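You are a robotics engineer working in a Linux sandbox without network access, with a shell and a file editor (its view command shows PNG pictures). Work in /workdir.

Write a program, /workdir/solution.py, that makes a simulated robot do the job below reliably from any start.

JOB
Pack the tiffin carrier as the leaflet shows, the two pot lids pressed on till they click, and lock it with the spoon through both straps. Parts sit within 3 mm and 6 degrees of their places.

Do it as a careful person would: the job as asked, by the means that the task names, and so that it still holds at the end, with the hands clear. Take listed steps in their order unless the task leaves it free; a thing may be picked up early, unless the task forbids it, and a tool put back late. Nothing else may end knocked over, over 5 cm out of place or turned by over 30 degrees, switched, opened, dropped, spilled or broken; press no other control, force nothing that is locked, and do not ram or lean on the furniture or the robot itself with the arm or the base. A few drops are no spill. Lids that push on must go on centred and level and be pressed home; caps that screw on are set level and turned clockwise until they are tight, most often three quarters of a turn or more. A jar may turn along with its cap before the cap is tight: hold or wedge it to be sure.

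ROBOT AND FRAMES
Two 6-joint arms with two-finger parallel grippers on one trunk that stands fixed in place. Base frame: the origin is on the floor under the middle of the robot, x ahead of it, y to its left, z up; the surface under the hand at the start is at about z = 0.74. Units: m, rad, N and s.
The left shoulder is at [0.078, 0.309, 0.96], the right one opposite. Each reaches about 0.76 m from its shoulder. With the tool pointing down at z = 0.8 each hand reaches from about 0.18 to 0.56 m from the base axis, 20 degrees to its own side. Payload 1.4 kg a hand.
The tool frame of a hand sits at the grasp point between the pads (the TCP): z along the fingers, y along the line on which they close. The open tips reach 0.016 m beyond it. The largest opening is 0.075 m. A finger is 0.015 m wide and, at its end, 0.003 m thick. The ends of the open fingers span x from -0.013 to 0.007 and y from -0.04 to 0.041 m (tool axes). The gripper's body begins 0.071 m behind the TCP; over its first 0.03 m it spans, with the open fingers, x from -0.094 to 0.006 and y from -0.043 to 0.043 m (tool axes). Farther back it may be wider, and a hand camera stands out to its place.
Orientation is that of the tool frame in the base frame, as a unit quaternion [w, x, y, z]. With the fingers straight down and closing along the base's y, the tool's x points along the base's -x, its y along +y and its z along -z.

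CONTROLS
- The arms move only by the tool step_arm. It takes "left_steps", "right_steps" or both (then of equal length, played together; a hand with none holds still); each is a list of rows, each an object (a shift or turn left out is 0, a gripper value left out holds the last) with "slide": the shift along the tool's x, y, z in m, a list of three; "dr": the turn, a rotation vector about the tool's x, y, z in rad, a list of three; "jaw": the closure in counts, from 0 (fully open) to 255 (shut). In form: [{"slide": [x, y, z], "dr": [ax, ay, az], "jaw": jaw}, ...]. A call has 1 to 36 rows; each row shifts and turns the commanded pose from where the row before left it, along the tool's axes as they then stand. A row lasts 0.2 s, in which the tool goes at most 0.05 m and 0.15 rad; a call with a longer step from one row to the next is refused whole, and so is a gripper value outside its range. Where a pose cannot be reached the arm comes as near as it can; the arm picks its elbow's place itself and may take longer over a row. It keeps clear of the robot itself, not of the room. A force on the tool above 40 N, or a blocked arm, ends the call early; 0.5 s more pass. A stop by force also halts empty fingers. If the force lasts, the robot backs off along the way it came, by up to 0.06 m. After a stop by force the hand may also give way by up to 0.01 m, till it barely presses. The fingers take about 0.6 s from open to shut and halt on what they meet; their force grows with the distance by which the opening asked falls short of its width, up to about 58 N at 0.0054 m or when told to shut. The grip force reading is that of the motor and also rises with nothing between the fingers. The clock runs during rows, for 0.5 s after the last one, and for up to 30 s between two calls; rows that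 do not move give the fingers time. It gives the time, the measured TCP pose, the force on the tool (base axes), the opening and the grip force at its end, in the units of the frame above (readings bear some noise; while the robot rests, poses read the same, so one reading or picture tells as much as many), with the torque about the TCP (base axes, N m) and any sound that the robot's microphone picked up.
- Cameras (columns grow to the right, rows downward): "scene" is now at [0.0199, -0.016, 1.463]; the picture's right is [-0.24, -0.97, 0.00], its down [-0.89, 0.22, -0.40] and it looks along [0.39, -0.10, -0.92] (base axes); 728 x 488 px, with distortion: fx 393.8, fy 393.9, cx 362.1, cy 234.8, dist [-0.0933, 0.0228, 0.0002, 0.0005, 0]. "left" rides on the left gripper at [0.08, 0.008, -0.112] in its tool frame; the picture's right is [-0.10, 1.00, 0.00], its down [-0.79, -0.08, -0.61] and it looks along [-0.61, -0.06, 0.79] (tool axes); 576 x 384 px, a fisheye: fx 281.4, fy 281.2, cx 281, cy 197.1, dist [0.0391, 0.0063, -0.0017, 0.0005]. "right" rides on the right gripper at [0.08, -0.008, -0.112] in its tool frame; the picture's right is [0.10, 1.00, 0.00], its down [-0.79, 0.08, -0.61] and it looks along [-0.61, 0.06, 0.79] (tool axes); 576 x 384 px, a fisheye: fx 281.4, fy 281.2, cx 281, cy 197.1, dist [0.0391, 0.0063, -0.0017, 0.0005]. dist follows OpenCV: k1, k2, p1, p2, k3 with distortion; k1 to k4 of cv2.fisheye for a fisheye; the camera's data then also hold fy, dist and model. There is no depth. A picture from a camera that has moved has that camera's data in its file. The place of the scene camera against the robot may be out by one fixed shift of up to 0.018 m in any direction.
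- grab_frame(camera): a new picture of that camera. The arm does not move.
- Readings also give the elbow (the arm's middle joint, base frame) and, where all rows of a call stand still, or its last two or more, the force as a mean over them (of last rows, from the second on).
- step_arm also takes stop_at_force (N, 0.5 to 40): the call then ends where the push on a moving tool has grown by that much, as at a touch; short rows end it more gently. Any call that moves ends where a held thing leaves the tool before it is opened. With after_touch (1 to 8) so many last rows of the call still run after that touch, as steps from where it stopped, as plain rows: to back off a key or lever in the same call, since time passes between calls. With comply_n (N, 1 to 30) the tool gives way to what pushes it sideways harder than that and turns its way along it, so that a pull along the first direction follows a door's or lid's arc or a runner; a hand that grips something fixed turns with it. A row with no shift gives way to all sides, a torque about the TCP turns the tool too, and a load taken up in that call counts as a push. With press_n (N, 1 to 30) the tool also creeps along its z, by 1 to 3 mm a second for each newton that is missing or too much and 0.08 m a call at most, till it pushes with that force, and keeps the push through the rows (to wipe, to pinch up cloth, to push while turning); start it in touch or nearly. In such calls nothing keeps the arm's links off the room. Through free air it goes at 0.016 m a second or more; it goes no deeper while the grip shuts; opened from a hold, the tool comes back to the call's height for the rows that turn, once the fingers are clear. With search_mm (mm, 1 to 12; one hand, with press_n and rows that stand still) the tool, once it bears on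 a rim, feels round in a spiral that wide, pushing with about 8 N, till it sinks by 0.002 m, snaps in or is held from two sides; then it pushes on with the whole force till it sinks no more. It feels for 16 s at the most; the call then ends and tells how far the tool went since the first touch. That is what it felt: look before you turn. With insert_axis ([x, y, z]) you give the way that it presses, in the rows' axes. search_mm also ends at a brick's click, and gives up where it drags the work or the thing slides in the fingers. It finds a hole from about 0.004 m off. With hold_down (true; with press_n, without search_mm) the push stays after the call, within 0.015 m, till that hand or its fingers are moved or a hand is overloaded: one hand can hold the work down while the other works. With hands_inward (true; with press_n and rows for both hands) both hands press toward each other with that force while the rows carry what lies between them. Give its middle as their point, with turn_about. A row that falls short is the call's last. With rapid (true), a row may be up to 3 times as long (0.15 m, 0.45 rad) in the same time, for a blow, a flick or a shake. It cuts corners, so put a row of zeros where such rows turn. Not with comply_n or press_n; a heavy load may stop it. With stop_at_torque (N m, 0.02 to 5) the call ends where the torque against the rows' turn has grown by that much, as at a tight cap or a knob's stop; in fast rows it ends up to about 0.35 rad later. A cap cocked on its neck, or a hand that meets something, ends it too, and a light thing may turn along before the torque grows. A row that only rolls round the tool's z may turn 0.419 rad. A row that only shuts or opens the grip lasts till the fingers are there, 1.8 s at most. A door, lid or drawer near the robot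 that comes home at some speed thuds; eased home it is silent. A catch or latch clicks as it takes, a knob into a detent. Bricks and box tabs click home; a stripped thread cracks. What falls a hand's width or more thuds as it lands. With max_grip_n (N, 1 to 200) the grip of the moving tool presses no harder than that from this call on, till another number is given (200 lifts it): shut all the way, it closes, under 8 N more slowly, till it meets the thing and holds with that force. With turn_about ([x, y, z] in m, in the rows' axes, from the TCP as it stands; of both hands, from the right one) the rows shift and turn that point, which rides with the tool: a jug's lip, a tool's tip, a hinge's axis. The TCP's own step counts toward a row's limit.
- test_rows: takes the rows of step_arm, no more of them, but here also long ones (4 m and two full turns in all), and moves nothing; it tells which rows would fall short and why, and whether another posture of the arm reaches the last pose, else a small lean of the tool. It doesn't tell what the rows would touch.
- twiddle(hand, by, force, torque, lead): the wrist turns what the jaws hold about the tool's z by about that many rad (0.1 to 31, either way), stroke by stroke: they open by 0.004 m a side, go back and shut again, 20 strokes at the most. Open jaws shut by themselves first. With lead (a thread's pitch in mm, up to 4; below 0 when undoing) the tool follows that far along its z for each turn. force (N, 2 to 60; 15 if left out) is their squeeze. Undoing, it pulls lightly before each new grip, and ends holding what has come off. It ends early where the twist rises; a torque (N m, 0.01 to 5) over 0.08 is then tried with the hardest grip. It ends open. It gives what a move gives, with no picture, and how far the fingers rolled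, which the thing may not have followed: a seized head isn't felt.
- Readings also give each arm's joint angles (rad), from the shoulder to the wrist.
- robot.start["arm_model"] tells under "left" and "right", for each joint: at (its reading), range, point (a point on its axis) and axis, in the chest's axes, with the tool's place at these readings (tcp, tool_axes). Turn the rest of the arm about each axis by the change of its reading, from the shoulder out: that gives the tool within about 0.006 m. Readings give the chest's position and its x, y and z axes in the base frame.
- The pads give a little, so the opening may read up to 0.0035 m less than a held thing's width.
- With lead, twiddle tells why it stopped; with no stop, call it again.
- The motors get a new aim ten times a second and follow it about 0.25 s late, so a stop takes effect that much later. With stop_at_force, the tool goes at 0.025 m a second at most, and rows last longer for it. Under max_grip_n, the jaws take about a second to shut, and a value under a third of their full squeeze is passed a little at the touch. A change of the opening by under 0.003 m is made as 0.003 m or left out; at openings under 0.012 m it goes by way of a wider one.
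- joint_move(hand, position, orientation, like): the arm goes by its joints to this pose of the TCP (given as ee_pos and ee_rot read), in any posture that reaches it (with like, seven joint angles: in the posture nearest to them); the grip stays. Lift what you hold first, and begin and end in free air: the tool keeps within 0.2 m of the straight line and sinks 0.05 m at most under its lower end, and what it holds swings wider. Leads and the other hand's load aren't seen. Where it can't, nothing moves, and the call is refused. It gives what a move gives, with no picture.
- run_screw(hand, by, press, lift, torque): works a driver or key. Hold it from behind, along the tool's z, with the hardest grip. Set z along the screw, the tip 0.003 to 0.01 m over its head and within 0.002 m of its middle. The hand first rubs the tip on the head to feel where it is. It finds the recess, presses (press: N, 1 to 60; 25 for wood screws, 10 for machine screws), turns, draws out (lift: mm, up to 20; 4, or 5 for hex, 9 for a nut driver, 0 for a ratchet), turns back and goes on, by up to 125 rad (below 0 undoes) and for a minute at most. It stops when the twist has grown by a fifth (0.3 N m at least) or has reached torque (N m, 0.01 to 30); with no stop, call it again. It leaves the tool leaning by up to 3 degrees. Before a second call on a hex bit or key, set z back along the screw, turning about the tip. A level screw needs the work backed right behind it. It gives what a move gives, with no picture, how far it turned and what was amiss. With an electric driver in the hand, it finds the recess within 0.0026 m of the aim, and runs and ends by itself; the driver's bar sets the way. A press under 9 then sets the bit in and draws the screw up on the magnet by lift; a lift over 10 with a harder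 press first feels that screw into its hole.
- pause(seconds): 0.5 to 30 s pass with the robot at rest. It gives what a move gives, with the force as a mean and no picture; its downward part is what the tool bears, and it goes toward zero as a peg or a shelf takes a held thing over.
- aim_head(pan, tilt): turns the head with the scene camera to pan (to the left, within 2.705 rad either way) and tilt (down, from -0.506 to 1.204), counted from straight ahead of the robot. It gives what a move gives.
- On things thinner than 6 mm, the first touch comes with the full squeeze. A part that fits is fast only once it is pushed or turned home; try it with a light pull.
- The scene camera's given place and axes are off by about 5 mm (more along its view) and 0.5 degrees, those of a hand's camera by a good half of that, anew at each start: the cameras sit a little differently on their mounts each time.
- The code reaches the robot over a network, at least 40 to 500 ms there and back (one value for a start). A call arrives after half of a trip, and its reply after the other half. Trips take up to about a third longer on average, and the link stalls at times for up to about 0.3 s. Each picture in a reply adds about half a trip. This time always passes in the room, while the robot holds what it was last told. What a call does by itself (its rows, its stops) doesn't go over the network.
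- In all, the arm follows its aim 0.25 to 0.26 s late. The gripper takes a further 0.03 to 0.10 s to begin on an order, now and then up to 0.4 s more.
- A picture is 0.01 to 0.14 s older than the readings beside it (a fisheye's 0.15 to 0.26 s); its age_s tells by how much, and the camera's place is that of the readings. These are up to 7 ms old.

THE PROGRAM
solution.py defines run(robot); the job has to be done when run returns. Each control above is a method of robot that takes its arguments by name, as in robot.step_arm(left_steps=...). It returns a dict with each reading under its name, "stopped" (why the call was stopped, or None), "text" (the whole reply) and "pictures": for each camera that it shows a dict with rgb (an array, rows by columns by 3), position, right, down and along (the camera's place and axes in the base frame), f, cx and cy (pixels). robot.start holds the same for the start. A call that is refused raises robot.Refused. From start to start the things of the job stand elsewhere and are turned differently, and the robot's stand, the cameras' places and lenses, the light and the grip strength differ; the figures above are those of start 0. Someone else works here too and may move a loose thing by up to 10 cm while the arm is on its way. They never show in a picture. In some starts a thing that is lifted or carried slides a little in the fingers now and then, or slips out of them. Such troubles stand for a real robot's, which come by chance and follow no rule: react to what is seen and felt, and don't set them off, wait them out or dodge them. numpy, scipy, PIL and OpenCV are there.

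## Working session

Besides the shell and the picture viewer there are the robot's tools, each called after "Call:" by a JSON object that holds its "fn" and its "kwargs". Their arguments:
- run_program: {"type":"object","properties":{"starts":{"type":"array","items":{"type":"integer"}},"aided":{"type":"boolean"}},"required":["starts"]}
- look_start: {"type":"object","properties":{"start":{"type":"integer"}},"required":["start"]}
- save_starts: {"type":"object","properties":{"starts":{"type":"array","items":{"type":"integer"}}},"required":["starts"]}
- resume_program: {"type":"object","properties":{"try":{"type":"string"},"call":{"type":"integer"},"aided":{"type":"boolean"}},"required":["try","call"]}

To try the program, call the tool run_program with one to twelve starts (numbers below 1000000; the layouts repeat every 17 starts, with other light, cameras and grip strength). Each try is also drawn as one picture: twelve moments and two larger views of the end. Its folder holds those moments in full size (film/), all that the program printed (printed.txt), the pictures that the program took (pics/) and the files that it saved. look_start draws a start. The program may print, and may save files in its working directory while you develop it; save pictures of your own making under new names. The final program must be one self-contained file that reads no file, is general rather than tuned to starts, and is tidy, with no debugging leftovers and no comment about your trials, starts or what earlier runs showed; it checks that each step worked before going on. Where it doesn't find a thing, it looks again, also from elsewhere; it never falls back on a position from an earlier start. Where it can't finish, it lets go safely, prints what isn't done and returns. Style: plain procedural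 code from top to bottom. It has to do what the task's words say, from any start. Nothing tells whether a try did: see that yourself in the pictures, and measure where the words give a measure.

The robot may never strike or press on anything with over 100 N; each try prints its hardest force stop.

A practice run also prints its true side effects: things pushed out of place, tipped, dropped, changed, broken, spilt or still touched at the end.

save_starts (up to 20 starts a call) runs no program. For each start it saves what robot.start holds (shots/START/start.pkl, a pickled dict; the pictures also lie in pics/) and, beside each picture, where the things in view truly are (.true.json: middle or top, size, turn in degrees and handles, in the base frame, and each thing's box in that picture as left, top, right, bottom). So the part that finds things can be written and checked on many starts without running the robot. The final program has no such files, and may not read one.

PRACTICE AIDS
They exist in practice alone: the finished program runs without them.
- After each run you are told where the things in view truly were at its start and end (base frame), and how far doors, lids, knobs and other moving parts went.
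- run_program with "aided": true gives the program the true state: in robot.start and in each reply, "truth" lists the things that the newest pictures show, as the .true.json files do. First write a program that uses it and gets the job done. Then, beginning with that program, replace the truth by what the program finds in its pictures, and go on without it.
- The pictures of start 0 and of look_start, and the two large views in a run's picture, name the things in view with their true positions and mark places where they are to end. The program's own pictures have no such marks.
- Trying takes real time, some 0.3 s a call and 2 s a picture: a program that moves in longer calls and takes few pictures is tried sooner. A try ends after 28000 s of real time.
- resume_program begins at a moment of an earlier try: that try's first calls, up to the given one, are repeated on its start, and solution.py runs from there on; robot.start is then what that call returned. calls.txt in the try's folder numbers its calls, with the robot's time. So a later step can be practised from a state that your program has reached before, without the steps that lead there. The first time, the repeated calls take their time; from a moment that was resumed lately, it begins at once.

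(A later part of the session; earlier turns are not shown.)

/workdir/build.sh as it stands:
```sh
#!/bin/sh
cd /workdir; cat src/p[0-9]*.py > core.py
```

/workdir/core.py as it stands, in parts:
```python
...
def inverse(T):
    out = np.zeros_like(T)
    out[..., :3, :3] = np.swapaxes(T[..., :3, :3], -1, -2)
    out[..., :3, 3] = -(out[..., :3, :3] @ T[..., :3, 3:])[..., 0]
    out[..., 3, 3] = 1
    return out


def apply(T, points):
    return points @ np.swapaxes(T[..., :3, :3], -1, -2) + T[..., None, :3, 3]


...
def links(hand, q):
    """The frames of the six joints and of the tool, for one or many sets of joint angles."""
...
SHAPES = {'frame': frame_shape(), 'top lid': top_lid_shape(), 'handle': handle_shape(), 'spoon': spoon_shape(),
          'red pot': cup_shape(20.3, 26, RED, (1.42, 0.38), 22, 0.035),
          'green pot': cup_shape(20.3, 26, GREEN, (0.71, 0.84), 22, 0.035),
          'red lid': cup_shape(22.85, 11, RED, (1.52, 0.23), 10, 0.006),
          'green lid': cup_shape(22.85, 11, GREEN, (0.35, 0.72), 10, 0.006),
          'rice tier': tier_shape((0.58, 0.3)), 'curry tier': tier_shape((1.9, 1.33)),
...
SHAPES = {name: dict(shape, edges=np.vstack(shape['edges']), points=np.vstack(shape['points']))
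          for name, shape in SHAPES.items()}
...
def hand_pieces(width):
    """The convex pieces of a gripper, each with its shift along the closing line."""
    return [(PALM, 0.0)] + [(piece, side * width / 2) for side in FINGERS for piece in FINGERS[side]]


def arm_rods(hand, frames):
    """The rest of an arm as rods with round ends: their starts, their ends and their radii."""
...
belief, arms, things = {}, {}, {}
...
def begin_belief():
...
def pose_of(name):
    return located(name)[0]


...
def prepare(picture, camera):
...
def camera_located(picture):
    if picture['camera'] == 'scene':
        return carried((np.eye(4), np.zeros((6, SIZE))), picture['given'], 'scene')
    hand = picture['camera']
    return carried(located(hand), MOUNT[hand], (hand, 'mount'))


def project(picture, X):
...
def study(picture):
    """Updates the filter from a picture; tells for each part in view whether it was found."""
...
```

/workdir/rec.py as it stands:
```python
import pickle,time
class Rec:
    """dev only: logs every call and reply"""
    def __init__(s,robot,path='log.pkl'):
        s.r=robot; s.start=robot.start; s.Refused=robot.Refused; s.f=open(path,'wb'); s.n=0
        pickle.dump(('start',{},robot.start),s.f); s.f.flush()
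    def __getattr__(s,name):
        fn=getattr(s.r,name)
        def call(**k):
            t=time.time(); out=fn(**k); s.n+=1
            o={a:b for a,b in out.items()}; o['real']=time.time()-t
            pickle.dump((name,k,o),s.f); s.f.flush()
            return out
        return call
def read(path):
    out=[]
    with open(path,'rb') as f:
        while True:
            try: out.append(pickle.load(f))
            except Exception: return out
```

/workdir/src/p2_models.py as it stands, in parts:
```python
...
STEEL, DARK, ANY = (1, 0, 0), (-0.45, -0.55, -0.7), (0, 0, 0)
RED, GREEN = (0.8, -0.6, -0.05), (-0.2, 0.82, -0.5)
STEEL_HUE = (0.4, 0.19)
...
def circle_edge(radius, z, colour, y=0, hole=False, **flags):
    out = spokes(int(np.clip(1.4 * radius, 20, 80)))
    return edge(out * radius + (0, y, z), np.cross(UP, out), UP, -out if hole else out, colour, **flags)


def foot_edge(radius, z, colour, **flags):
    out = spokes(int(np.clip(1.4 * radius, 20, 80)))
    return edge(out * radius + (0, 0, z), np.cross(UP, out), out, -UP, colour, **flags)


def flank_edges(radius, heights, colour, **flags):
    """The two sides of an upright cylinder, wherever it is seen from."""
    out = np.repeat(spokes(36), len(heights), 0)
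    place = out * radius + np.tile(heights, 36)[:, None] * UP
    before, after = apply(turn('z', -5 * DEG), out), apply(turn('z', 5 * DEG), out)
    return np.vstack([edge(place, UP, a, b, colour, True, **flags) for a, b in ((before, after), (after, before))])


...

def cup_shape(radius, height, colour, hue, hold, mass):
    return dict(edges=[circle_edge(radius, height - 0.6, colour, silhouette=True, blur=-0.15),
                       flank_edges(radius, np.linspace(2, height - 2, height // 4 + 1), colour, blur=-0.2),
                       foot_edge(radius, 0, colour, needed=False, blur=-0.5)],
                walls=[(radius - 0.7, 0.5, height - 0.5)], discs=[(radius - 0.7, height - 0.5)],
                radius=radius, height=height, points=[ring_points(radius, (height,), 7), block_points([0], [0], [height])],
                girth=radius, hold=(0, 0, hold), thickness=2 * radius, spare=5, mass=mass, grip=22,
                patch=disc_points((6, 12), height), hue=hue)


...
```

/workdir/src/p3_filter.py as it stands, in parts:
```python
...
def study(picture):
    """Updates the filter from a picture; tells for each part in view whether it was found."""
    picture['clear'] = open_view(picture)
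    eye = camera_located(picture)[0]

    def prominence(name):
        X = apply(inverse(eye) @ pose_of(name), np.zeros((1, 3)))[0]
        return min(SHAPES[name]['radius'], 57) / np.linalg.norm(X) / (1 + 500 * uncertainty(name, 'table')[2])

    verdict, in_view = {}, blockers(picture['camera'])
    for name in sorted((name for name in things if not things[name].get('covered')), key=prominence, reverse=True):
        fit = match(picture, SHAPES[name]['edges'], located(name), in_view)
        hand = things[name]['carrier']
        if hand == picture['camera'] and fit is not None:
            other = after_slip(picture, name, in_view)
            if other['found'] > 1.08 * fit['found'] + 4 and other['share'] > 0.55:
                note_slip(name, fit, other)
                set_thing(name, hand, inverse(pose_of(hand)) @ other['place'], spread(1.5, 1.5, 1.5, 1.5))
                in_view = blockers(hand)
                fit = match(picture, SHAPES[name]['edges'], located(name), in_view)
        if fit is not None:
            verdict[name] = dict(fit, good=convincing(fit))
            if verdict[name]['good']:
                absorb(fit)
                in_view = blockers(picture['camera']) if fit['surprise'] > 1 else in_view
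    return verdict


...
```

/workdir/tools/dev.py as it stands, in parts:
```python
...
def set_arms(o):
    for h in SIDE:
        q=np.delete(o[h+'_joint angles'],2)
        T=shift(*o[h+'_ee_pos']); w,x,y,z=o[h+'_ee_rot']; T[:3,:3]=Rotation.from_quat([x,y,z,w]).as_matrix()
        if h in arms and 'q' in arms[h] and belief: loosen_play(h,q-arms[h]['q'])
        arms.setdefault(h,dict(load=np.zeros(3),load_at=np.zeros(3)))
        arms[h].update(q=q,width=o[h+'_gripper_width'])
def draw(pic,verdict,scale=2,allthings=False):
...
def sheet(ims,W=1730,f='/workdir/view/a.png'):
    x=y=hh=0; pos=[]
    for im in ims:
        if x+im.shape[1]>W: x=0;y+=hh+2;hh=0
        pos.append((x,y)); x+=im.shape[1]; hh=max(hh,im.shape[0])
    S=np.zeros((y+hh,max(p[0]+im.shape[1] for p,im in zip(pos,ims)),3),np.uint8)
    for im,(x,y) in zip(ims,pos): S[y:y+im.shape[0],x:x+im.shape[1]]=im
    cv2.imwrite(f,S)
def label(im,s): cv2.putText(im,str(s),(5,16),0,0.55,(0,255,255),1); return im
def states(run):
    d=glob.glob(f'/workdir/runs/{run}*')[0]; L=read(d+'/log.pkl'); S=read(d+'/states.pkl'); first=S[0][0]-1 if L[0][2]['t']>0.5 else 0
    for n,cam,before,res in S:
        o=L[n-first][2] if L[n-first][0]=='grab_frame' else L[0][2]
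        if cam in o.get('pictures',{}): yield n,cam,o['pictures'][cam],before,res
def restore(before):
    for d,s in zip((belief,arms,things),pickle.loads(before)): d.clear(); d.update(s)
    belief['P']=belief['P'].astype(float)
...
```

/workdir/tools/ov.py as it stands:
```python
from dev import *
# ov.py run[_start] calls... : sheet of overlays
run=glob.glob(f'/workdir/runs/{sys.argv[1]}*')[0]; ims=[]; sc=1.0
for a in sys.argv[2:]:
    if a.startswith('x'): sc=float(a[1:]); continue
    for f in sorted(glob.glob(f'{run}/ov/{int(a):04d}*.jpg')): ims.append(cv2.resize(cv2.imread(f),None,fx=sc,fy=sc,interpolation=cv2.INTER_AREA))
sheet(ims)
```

```bash
cd /workdir/runs && sed -n 600,611p 015_start23/trace.txt | cut -c1-330; echo; sed -n 640,700p 015_start32/trace.txt | cut -c1-150
```

```text
  left[447] empty tier @table 250,0: [1.7 -1.2 1.5 -0.1 0.2 -0.4] +-[0.8 0.8 0.3 0.2 0.2]
   m[448] t=850 l rows 9 miss [-2 -1 -6 7 1 0] bias [-1 0 3 -4 -1 -0] w 19.3 F [-0.5 0.3 -1.4]
   p[449] left char:0.69/0 hane!:0.43/1 frae:0.77/11
  left[449] empty tier @table 250,0: [1.8 -1.3 1.4 0.0 0.3 -0.3] +-[0.8 0.8 0.3 0.1 0.1]
 == checkpoint errand at call 449
   p[450] scene char:0.91/0 frae:0.94/0 inn3:0.62/0
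===== empty tier right 0.1 lean 16 [ 9.1 54.5 50.7] chapati tier [351.5 -31.1]
   m[451] t=858 l rows 33 miss [7 2 -11 9 8 2] bias [0 0 5 -6 -1 -0] w 75.0 F [0.8 -0.2 -1.5]
   m[453] t=868 r rows 41 miss [2 -4 3 -4 1 6] bias [4 0 -5 4 4 4] w 19.6 F [0.0 -2.6 0.5]
   p[454] right 
   m[455] t=870 r rows 8 miss [-1 -35 -62 95 -5 2] bias [3 1 -6 5 3 2] w 19.6 F [-0.5 -1.5 1.4] right hand out of reach, approached as far as the arm can: row 1 (row 1: the arm would meet the robot's body; short by 0.005 m and 0.017 rad)
   p[456] right 

   m[471] t=807 r rows 3 miss [1 -1 -0 -1 -1 -0] bias [-5 -3 4 -6 3 -1] w 48.7 F [0.4 -0.2 -0.9]
   p[472] right 
   m[473] t=809 r rows 3 miss [2 -1 0 -0 2 1] bias [-5 -3 4 -5 3 -1] w 38.9 F [1.1 0.9 -0.5]
   p[474] right frae:1.00/1 redt!:0.60/0
   m[475] t=811 r rows 6 miss [1 -0 -6 -0 -2 0] bias [-5 -3 4 -5 3 -1] w 38.9 F [0.2 0.6 -2.7]
   m[476] t=814 r rows 10 miss [-1 7 -15 11 -0 1] bias [-5 -2 3 -4 3 -1] w 38.9 F [0.0 -0.3 -3.2]
   p[477] right frae:1.00/0 redt:0.94/0
  in hand [ 0.   0.  -0.5  0.  -0.4  0.2] 0.0389
   m[478] t=821 r rows 29 miss [5 -2 -1 -2 8 7] bias [-4 -5 6 -7 3 -1] w 38.9 F [2.4 1.7 0.8]
   p[479] right empr:0.98/1 frae:0.95/4 redt:0.58/0
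  arrive[479] red pot @empty 0,68: [0.0 0.0 1.1 0.6 0.1 0.0] +-[0.4 0.2 0.7 1.0 1.7]
  aligned[479] red pot @empty 0,68: [0.0 0.0 1.1 0.6 0.1 0.0] +-[0.4 0.2 0.7 1.0 1.7]
   m[480] t=825 r rows 12 miss [3 1 4 -4 2 2] bias [-5 -4 6 -5 -0 -3] w 38.9 F [0.2 1.0 1.2]
   p[481] right empr:0.95/1 frae:0.96/2 redt!:0.38/0
  arrive[481] red pot @empty 0,20: [0.1 -1.0 -1.2 0.1 -0.2 -0.0] +-[0.7 0.5 0.9 1.1 1.8]
   m[482] t=826 r rows 3 miss [2 1 0 0 2 -1] bias [-6 -4 4 -4 -1 -4] w 38.9 F [0.6 -0.2 -0.7]
   p[483] right empr:0.94/2 frae:0.95/1 redt!:0.37/0
  aligned[483] red pot @empty 0,20: [0.1 0.2 -0.8 0.4 -0.2 -0.0] +-[0.8 0.7 1.0 1.2 1.9]
 == checkpoint red_pot_hover at call 483
  aligned[483] red pot @empty 0,20: [0.1 0.2 -0.8 0.4 -0.2 -0.0] +-[0.8 0.7 1.0 1.2 1.9]
   m[484] t=828 r rows 3 miss [3 -14 -2 5 -3 3] bias [-5 -4 3 -3 -2 -3] w 38.9 F [-2.9 -2.2 2.9]
   p[485] right empr:1.00/1 frae:0.95/1 redt!:0.22/0
  down[485] red pot @empty 0,5: [-0.3 -0.9 4.0 -0.0 -0.8 0.0] +-[1.0 0.9 1.1 1.3 2.0]
   m[486] t=830 r rows 3 miss [1 -12 -10 12 1 -0] bias [-5 -4 3 -3 -2 -3] w 38.9 F [-2.5 -1.8 2.5]
   p[487] right empr:0.97/1 frae:0.98/0 redt!:0.25/0
  down[487] red pot @empty 0,5: [-1.3 -0.1 3.8 0.3 -0.3 -0.0] +-[1.1 1.0 1.2 1.4 2.0]
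   m[488] t=832 r rows 6 miss [-0 1 1 -2 -0 0] bias [-4 -3 3 -3 -2 -3] w 38.9 F [0.4 0.2 -1.9]
   p[489] right empr:0.97/3 frae:0.97/1 redt!:0.31/0
   m[490] t=834 r rows 3 miss [-1 -4 -1 6 -1 0] bias [-4 -3 2 -2 -2 -2] w 38.9 F [-0.8 -1.0 -0.7]
   m[491] t=835 r rows 3 miss [1 -2 1 -1 -2 5] bias [-4 -1 2 -5 -1 -2] w 38.9 F [-0.9 -0.4 -0.7]
   m[492] t=836 r rows 3 miss [2 -0 -0 -0 -6 -4] bias [-4 -0 2 -5 -1 -5] w 38.9 F [-1.4 -1.2 -1.0]
   m[493] t=837 r rows 3 miss [4 -1 0 -3 1 1] bias [-4 -0 2 -5 3 -2] w 38.9 F [0.9 0.0 -0.3]
   p[494] right empr:0.97/0 frae:0.95/3 redt!:0.31/0
   m[495] t=839 r rows 3 miss [3 0 0 -0 -1 2] bias [-4 -0 2 -4 2 -2] w 38.9 F [0.0 -0.5 -0.6]
   m[496] t=840 r rows 3 miss [2 1 0 0 -1 -2] bias [-5 -0 2 -4 1 -3] w 38.9 F [-1.7 -0.8 -0.3]
   m[497] t=842 r rows 3 miss [0 -1 0 1 -3 0] bias [-5 -1 1 -4 2 -2] w 38.9 F [-1.5 -1.6 -1.4]
   p[498] right empr:1.00/0 frae:0.98/1 redt!:0.32/0
   m[499] t=843 r rows 3 miss [-0 -0 -1 1 -2 0] bias [-4 -0 1 -3 4 -2] w 38.9 F [-1.6 -1.3 -0.5]
   p[500] right empr:0.98/0 frae:0.94/1 redt!:0.33/0
  aligned[500] red pot @empty 0,20: [1.1 -0.2 0.5 0.4 -0.3 -0.0] +-[1.5 1.4 1.6 1.7 2.2]
   m[501] t=845 r rows 3 miss [2 -5 -14 9 2 2] bias [-4 -0 1 -3 4 -2] w 38.9 F [2.3 1.6 3.8]
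   p[502] right empr:1.00/1 frae:0.98/0 redt!:0.25/2
  down[502] red pot @empty 1,5: [-1.4 0.1 3.9 0.7 0.4 0.0] +-[1.6 1.5 1.7 1.8 2.3]
   m[503] t=846 r rows 3 miss [1 -17 -2 2 0 3] bias [-4 -0 1 -3 4 -2] w 38.9 F [-2.8 -1.3 3.0]
   p[504] right empr:1.00/0 frae:0.97/0 redt!:0.26/2
  down[504] red pot @empty 1,5: [-1.4 0.1 3.9 0.8 0.4 0.0] +-[1.6 1.6 1.7 1.8 2.4]
   m[505] t=849 r rows 6 miss [-0 4 -11 6 0 2] bias [-3 -0 1 -3 4 -1] w 38.9 F [0.4 -0.2 -1.5]
   p[506] right empr:0.98/2 frae:0.97/1 redt!:0.28/0
   m[507] t=850 r rows 3 miss [-0 0 0 -2 -0 4] bias [-3 -2 4 -4 3 -1] w 38.9 F [2.4 -0.2 -1.0]
   p[508] right empr:0.97/1 frae:0.95/0 redt!:0.36/0
  aligned[508] red pot @empty 0,20: [-0.3 -1.1 -0.3 0.5 0.4 0.0] +-[1.8 1.7 1.9 2.0 2.5]
   m[509] t=852 r rows 3 miss [3 -12 -2 6 3 5] bias [-3 -2 3 -3 3 -4] w 38.9 F [-2.5 -1.0 1.8]
   p[510] right empr:1.00/1 frae:0.95/2 redt!:0.32/3
  down[510] red pot @empty 0,5: [-0.2 -0.1 3.7 0.3 -0.7 -0.0] +-[1.9 1.8 1.9 2.0 2.5]
   m[511] t=853 r rows 3 miss [1 -11 -7 9 5 5] bias [-3 -2 3 -3 3 -3] w 38.9 F [-2.0 -1.5 3.4]
   p[512] right empr:1.00/0 frae:0.95/1 redt!:0.29/3
  down[512] red pot @empty 0,5: [-0.3 0.3 3.8 0.4 -1.2 -0.0] +-[1.9 1.9 2.0 2.1 2.6]
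   m[513] t=856 r rows 6 miss [1 3 1 1 0 0] bias [-2 -1 3 -2 3 -3] w 38.9 F [0.3 -0.7 -0.4]
   p[514] right empr:1.00/0 frae:0.97/0 redt!:0.29/0
   m[515] t=857 r rows 3 miss [3 -2 -1 -3 1 1] bias [-2 -2 2 -2 3 -3] w 38.9 F [1.3 1.1 -0.6]
   m[516] t=859 r rows 3 miss [4 -1 -0 1 3 -3] bias [-4 -1 2 -2 2 -3] w 38.9 F [-1.8 -0.6 0.2]
```

```bash
cd /workdir/tools && python ov.py 015_start32 474 477 483 487 && python - <<'E'
from dev import *
L=read('/workdir/runs/015_start23/log.pkl'); begin_belief()
for i in (453,455,461):
    o=L[i][2]; set_arms(o); fr=links('right',arms['right']['q']); a,b,r=arm_rods('right',fr)
    print(i,arms['right']['q'],arms['left']['q'],o['right_ee_pos']); 
    if i==455: print(np.c_[a,b,r]); print(o['text'][:700])
    body=apply(fr[6],np.vstack([piece['corners'] + (0, aside, 0) for piece, aside in hand_pieces(0.02)])); print(body.min(0),body.max(0))
E
```

```text
453 [ 1.31  0.73  1.29  0.76  1.53 -0.07] [-1.45 -0.38  1.75  1.26  1.58  0.  ] [0.1828, 0.169, 0.8612]
[0.13 0.13 0.84] [0.24 0.24 0.97]
455 [ 1.31  0.73  1.3   0.76  1.53 -0.07] [-1.45 -0.38  1.75  1.26  1.58  0.  ] [0.1829, 0.1692, 0.8599]
[[ 0.07 -0.28  0.96  0.11 -0.11  1.16  0.04]
 [ 0.11 -0.11  1.16  0.13 -0.05  1.19  0.04]
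 [ 0.13 -0.05  1.19  0.18  0.13  1.1   0.04]
 [ 0.18  0.13  1.1   0.2   0.21  1.05  0.04]
 [ 0.19  0.19  1.05  0.2   0.21  1.05  0.04]
 [ 0.19  0.18  0.96  0.18  0.15  1.04  0.03]
 [ 0.19  0.21  0.97  0.19  0.19  0.96  0.02]
 [ 0.18  0.14  0.98  0.17  0.05  0.94  0.01]
 [ 0.17  0.05  0.94  0.17  0.05  0.94  0.02]]
t: 869.9
left_ee_pos: [0.0879, 0.5282, 1.0827]
left_ee_rot: [0.189, -0.641, 0.724, 0.171]
left_force: [0.4, 0.4, -1.3]
left_moment: [0.03, 0.0, -0.02]
left_gripper_width: 0.075
left_grasp_force: 0.0
left_joint angles: [-1.445, -0.379, 0.0, 1.747, 1.26, 1.578, 0.003]
left_elbow: [0.0501, 0.2231, 1.205]
right_ee_pos: [0.1829, 0.1692, 0.8599]
right_ee_rot: [0.13, -0.627, 0.758, 0.12]
right_force: [-0.5, -1.5, 1.4]
right_moment: [-0.05, 0.07, 0.03]
right_gripper_width: 0.0196
right_grasp_force: 0.1
right_joint angles: [1.306, 0.735, 0.0, 1.297, 0.757, 1.527, -0.07]
right_elbow: [0.112, -0.11, 1.156]
right hand out of reach, approached as far as the arm can: row 1 (row 1: the arm would meet the r
[0.14 0.13 0.84] [0.24 0.24 0.97]
461 [ 1.31  0.74  1.32  0.72  1.53 -0.06] [-1.45 -0.38  1.75  1.26  1.58  0.  ] [0.1825, 0.1697, 0.8539]
[0.13 0.13 0.84] [0.24 0.24 0.97]
```

View /workdir/view/a.png

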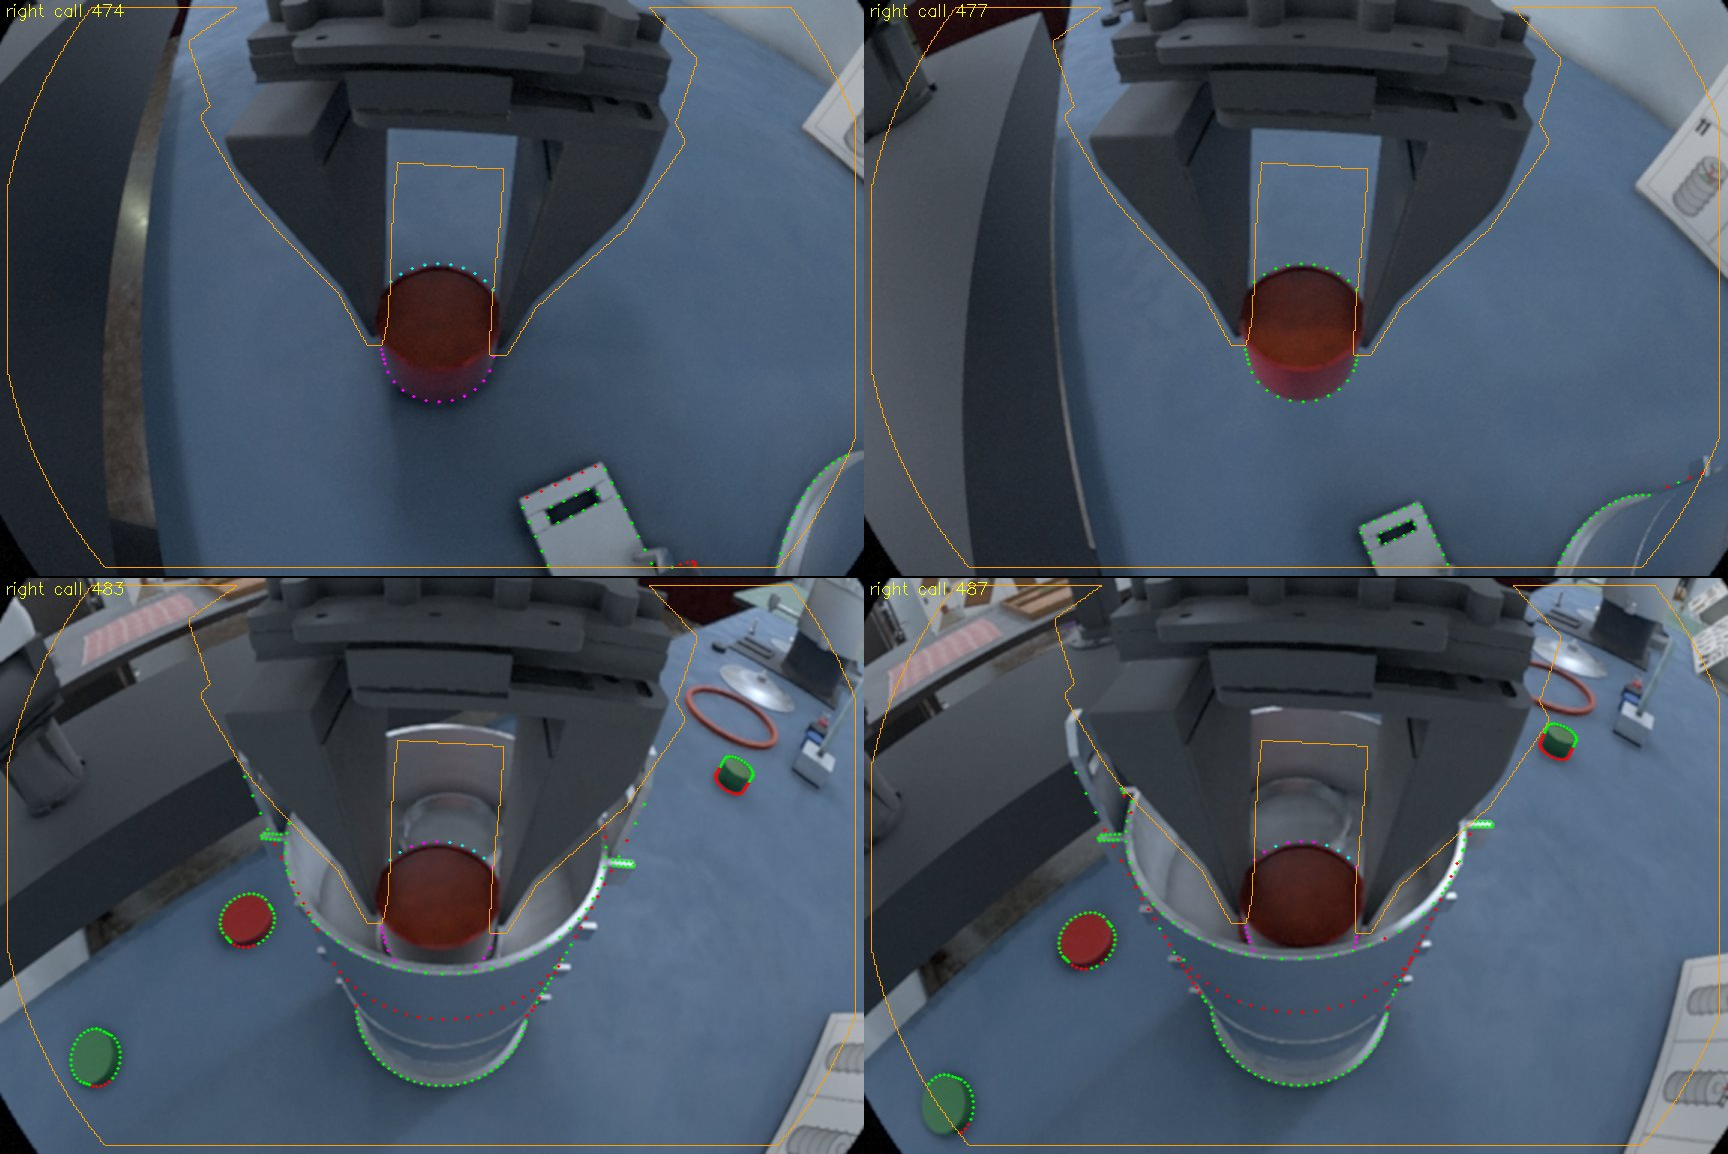

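```bash
cd /workdir/tools && sed -n 1095,1160p ../runs/015_start32/trace.txt | grep -v "^   m" | cut -c1-120; cat > z1.py <<'E'
from dev import *
# z1.py run name calls... : zoomed crops round a part, bare and with the fit
run,name=sys.argv[1:3]; calls=[int(a) for a in sys.argv[3:] if a[0] not in 'xb']; sc=([float(a[1:]) for a in sys.argv[3:] if a[0]=='x']+[3])[0]; ims=[]
for n,cam,pic,before,res in states(run):
    if n in calls:
        restore(before); p=prepare(pic,cam); v=study(p)
        T=inverse(camera_located(p)[0])@pose_of(name); uv=project(p,apply(T,SHAPES[name]['edges'][:,:3])); lo=np.maximum(uv.min(0)-14,0).astype(int); hi=(uv.max(0)+14).astype(int)
        for vv in ([{}] if 'b' in sys.argv else [])+[{k:f for k,f in v.items()}]:
            q=dict(p,camera='scene'); q.pop('clear'); im=draw(q,vv,sc)[int(lo[1]*sc):int(hi[1]*sc),int(lo[0]*sc):int(hi[0]*sc)]
            ims.append(label(im[::-1,::-1].copy() if cam!='scene' else im.copy(),f"{n} {v[name]['share']:.2f} {v[name]['found']:.0f}/{len(v[name]['edges'])}" if name in v else n))
sheet(ims)
E
```

```text
  down[816] red pot @empty 0,5: [-3.0 -2.1 -3.3 -1.7 1.8 -0.0] +-[1.5 1.5 1.5 1.5 1.5]
   p[819] right empr:0.95/1 frae:0.95/1 redt:0.66/3
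  left[819] red pot @empty 0,5: [-0.3 -3.7 -3.4 -2.8 1.1 -0.0] +-[0.3 0.3 1.1 0.7 0.9]
   p[821] right empr:0.91/1 frae:0.92/0 redt:0.83/2
  left[821] red pot @empty 0,5: [-0.3 -3.4 -2.5 -3.0 0.9 -0.0] +-[0.3 0.3 1.0 0.5 0.7]
 == checkpoint errand at call 821
   p[822] scene empr:0.91/0 frae:0.95/2 redt!:0.13/0
===== green pot left 0.3 lean 8 [-1.3  0.  30.9] table [270.  50.]
   p[825] left 
   p[827] left 
   p[829] left 
   p[831] left gret!:0.26/0
   p[834] left gret!:0.40/0
  in hand [ 1.   0.2  1.6  0.  -0.   0. ] 0.0389
   p[836] left frae:0.96/4 gret:0.59/0
  arrive[836] green pot @table 270,60: [-1.3 0.5 -2.3 0.0 0.6 0.0] +-[1.1 1.0 1.0 1.7 1.7]
  aligned[836] green pot @table 270,60: [-1.3 0.5 -2.3 0.0 0.6 0.0] +-[1.1 1.0 1.0 1.7 1.7]
 == checkpoint green_pot_hover at call 836
  aligned[836] green pot @table 270,60: [-1.3 0.5 -2.3 0.0 0.6 0.0] +-[1.1 1.0 1.0 1.7 1.7]
   p[838] left gret!:0.21/0
  down[838] green pot @table 270,0: [-3.3 3.9 0.2 0.5 0.7 0.0] +-[1.3 1.2 1.1 1.7 1.8]
   p[841] left frae:1.00/2
  left[841] green pot @table 270,0: [-3.5 4.6 0.2 0.6 0.7 0.0] +-[0.8 0.8 0.9 0.9 0.9]
   p[843] left frae:0.89/1 gred!:0.83/0
  left[843] green pot @table 270,0: [-3.5 4.7 0.2 0.7 0.5 0.0] +-[0.8 0.8 0.8 0.8 0.8]
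 == checkpoint errand at call 843
   p[844] scene empr:0.94/1 frae:0.93/1 redt!:0.10/0
===== green pot right 1.0 lean 0 [ 0.  0. 31.] empty tier [356.7 -96. ]
   p[848] right frae:0.95/5
   p[850] right frae:0.95/2 gret!:0.43/0
Mishap with the green pot: the green pot is not where it was.
   p[854] scene empr:0.95/1 frae:0.93/0 redt!:0.10/0
 == checkpoint errand at call 854
   p[855] scene empr:0.95/1 frae:0.94/0 redt!:0.10/0
===== green pot right 1.0 lean 0 [ 0.  0. 31.] empty tier [356.7 -96. ]
   p[858] right frae:0.96/4
   p[860] right frae:0.95/3 gret!:0.53/1
Mishap with the green pot: the green pot is not where it was.
Traceback (most recent call last):
  File "solution.py", line 12, in run
    pack(robot)
    ~~~~^^^^^^^
  File "/workdir/core.py", line 1882, in pack
    carry(robot, name, way)
```

```bash
cd /workdir/tools && python z1.py 015_start32 "green pot" 825 829 834 836 850 860 b x2.5 && cp ../view/a.png ../view/b.png && python z1.py 015_start32 "red pot" 466 477 483 819 821 822 b x2.5 && python - <<'E'
import cv2,numpy as np
a,b=cv2.imread('/workdir/view/b.png'),cv2.imread('/workdir/view/a.png'); W=max(a.shape[1],b.shape[1])
cv2.imwrite('/workdir/view/a.png',np.vstack([np.pad(x,((0,0),(0,W-x.shape[1]),(0,0))) for x in (a,b)]))
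E
```

```text
(no output)
```

View /workdir/view/a.png

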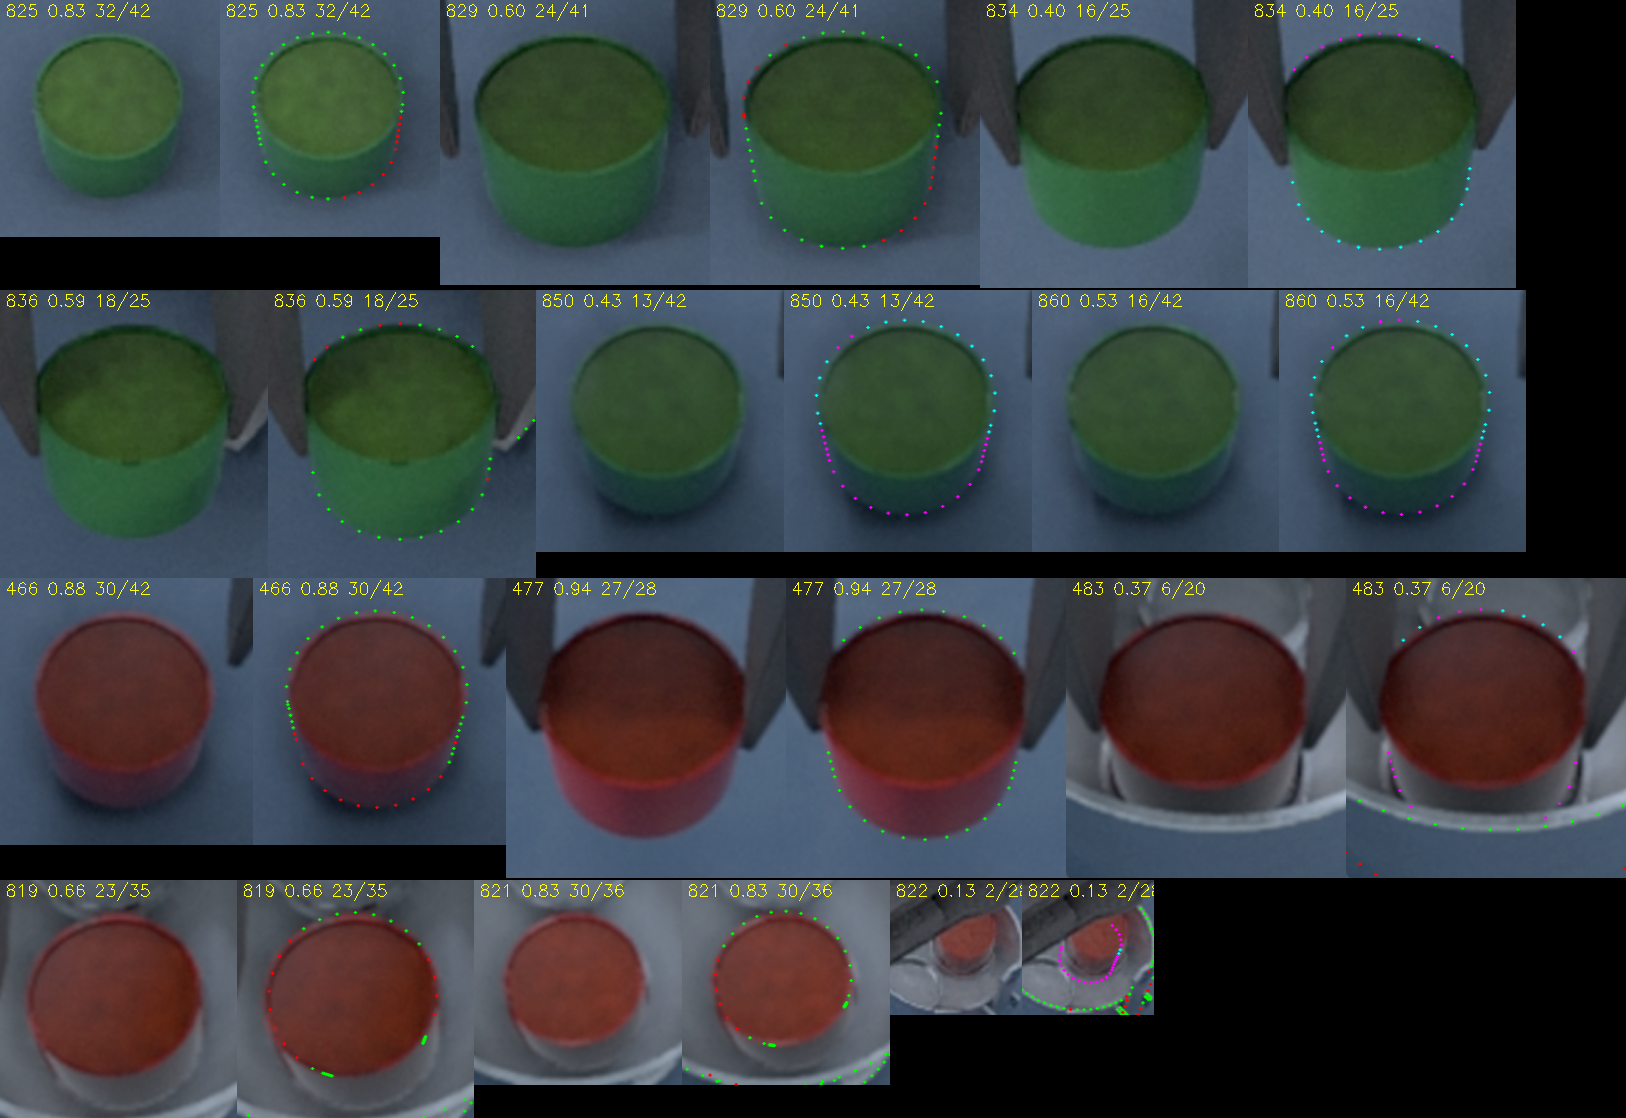

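```bash
cd /workdir && python - <<'E'
s=open('src/p2_models.py').read()
s=s.replace("RED, GREEN = (0.8, -0.6, -0.05), (-0.2, 0.82, -0.5)","RED, GREEN = [(0.35, -0.7, -0.6), (0.8, -0.6, -0.05)], [(-0.3, 0.45, -0.85), (-0.2, 0.82, -0.5)]")
s=s.replace("int(np.clip(1.4 * radius, 20, 80))","int(np.clip(2 * radius, 20, 80))")
s=s.replace("""def cup_shape(radius, height, colour, hue, hold, mass):
    return dict(edges=[circle_edge(radius, height - 0.6, colour, silhouette=True, blur=-0.15),
                       flank_edges(radius, np.linspace(2, height - 2, height // 4 + 1), colour, blur=-0.2),
                       foot_edge(radius, 0, colour, needed=False, blur=-0.5)],
""","""def cup_shape(radius, height, colours, hue, hold, mass):
    shaded, lit = colours
    return dict(edges=[circle_edge(radius, height, shaded, silhouette=True),
                       foot_edge(radius, height, lit, needed=False),
                       flank_edges(radius, np.linspace(2, height - 2, height // 4 + 1), shaded, needed=False),
                       foot_edge(radius, 0, shaded, needed=False)],
""")
open('src/p2_models.py','w').write(s)
s=open('src/p3_filter.py').read()
s=s.replace("other['found'] > 1.08 * fit['found'] + 4 and","other['found'] > max(20, 1.08 * fit['found'] + 4) and")
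open('src/p3_filter.py','w').write(s)
E
./build.sh; cd tools; cat m2.py; python z1.py 015_start32 "green pot" 825 829 834 836 850 860  x2.5 && cp ../view/a.png ../view/b.png && python z1.py 015_start32 "red pot" 466 477 483 819 821 822  x2.5 && cat > stack.py <<'E'
import cv2,numpy as np
a,b=cv2.imread('/workdir/view/b.png'),cv2.imread('/workdir/view/a.png'); W=max(a.shape[1],b.shape[1])
cv2.imwrite('/workdir/view/a.png',np.vstack([np.pad(x,((0,0),(0,W-x.shape[1]),(0,0))) for x in (a,b)]))
E
python stack.py
```

```text
"""median offsets of edge groups, by scale. usage: m2.py kind runs..."""
from dev import *
import collections
G={'tier':(TIERS,{'lug in':lambda:both_ends(both_sides(line_edge((58,9.8,48),(65,9.8,48),5,UP,(0,-1,0),STEEL))),
 'lug out':lambda:both_ends(both_sides(line_edge((58,12.2,48),(65,12.2,48),5,UP,(0,1,0),STEEL))),
 'lug end':lambda:both_ends(both_sides(line_edge((66,10.5,48),(66,11.5,48),2,UP,(1,0,0),STEEL))),
 'foot':lambda:foot_edge(56.2,5,ANY),'flank':lambda:flank_edges(56.2,(12,20,28,36),ANY)}),
 'lid':(INNER_LIDS,{'rim':lambda:circle_edge(52.2,2.4,STEEL),'ktop':lambda:circle_edge(8.9,13.1,DARK,silhouette=True),'kflank':lambda:flank_edges(8.9,(5,8.5,12),DARK),'kfoot':lambda:foot_edge(8.9,2.4,DARK)}),
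 'frame':(('frame',),{'rim':lambda:circle_edge(61.8,3.3,STEEL)})}
names,groups=G[sys.argv[1]]; groups={k:g() for k,g in groups.items()}
acc=collections.defaultdict(list)
for run in sys.argv[2:]:
    for n,cam,pic,before,res in states(run):
        restore(before); p=prepare(pic,cam); p['clear']=open_view(p); eye=camera_located(p)[0]; iv=None
        for name,(T,good,share,car) in res.items():
            if name not in names or not good or share<0.75: continue
            iv=iv or blockers(cam)
            for g,E in groups.items():
                E=visible_edges(p,E,T,eye,iv)
                if len(E)<2: continue
                uv,nr,J,sl=in_picture(p,E,T); sc=np.linalg.norm(J[:,:3],axis=1)*MM
                off,cl=edge_offsets(p,E,uv,nr,3)
                for s,o,c in zip(sc,off,cl):
                    if c>0.9: acc[(g,int(np.digitize(s,(0.8,1.2,1.7,2.3,3))))].append((s,o))
for k in sorted(acc):
    a=np.array(acc[k]); print(k,len(a),'px/mm %.2f'%a[:,0].mean(),'offset px %.2f'%np.median(a[:,1]),'mm %.2f'%np.median(a[:,1]/a[:,0]),'mad %.2f'%np.median(np.abs(a[:,1]-np.median(a[:,1]))))
```

View /workdir/view/a.png

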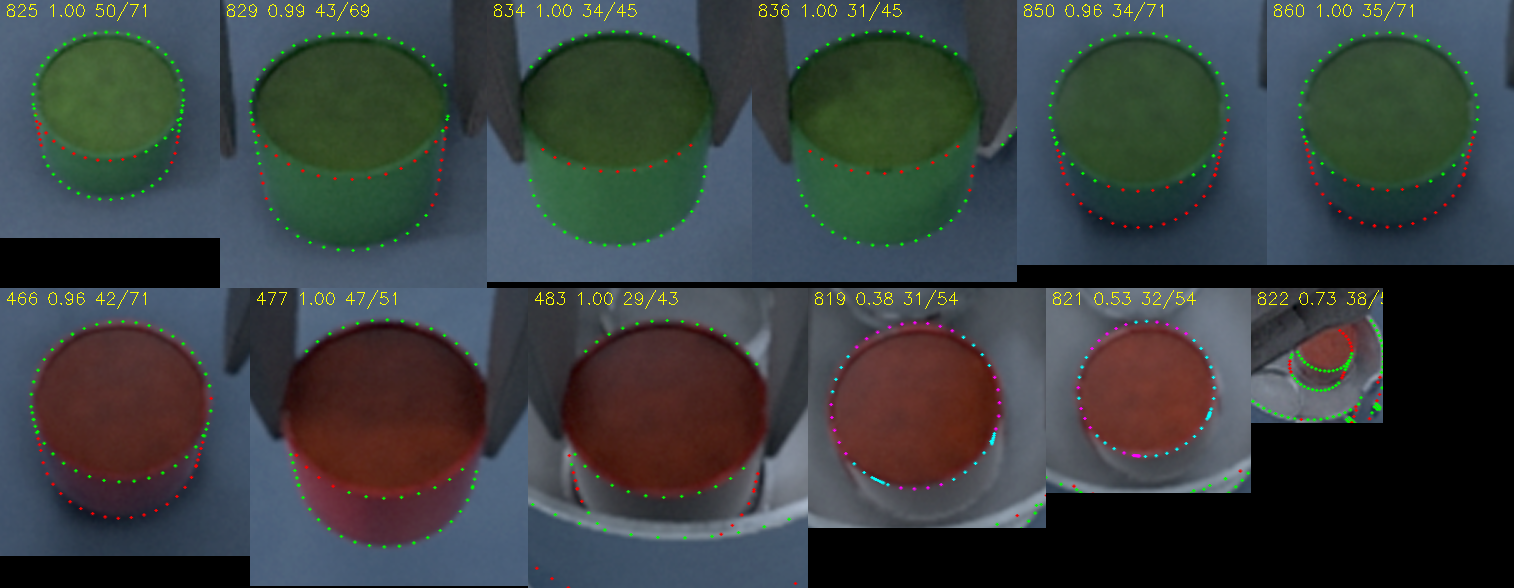

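```bash
cd /workdir && ls && wc -l src/*.py && cat solution.py
```

```text
__pycache__
build.sh
core.py
devrun.py
lib0.py
pics
plan6.py
rec.py
runs
shots
solution.py
src
start0
tools
view
  180 src/p1_math.py
  225 src/p2_models.py
  484 src/p3_filter.py
  237 src/p4_plan.py
  183 src/p5_move.py
  223 src/p6_find.py
  366 src/p7_work.py
 1898 total
import sys
sys.path.insert(0,'/workdir')
from devrun import *
def run(robot):
    out=sys.stdout; sys.stdout=open('trace.txt','w',buffering=1)
    try:
        if robot.start['t']>0.5:
            resume=json.load(open('/workdir/resume.json')); run_,call=resume['run'],resume['call']
            load(f'/workdir/runs/{run_}/ck_{call}.pkl'); robot=hook(robot,first=call)
        else:
            robot=hook(robot); begin_belief(); begin_arms(robot); survey(robot)
        pack(robot)
        for h in SIDE: park(robot,h)
        C.look(robot,'scene')
    except Exception: traceback.print_exc(file=sys.stdout)
    sys.stdout.close(); sys.stdout=out
    L=open('trace.txt').read().split('\n')
    print('\n'.join([l[:150] for l in L if l.startswith('Mishap') or 'REENTER' in l or 'SLIP' in l][:12]+[l[:150] for l in L if l.startswith('=====')][-1:]+[l[:200] for l in L[-2:]]))
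```

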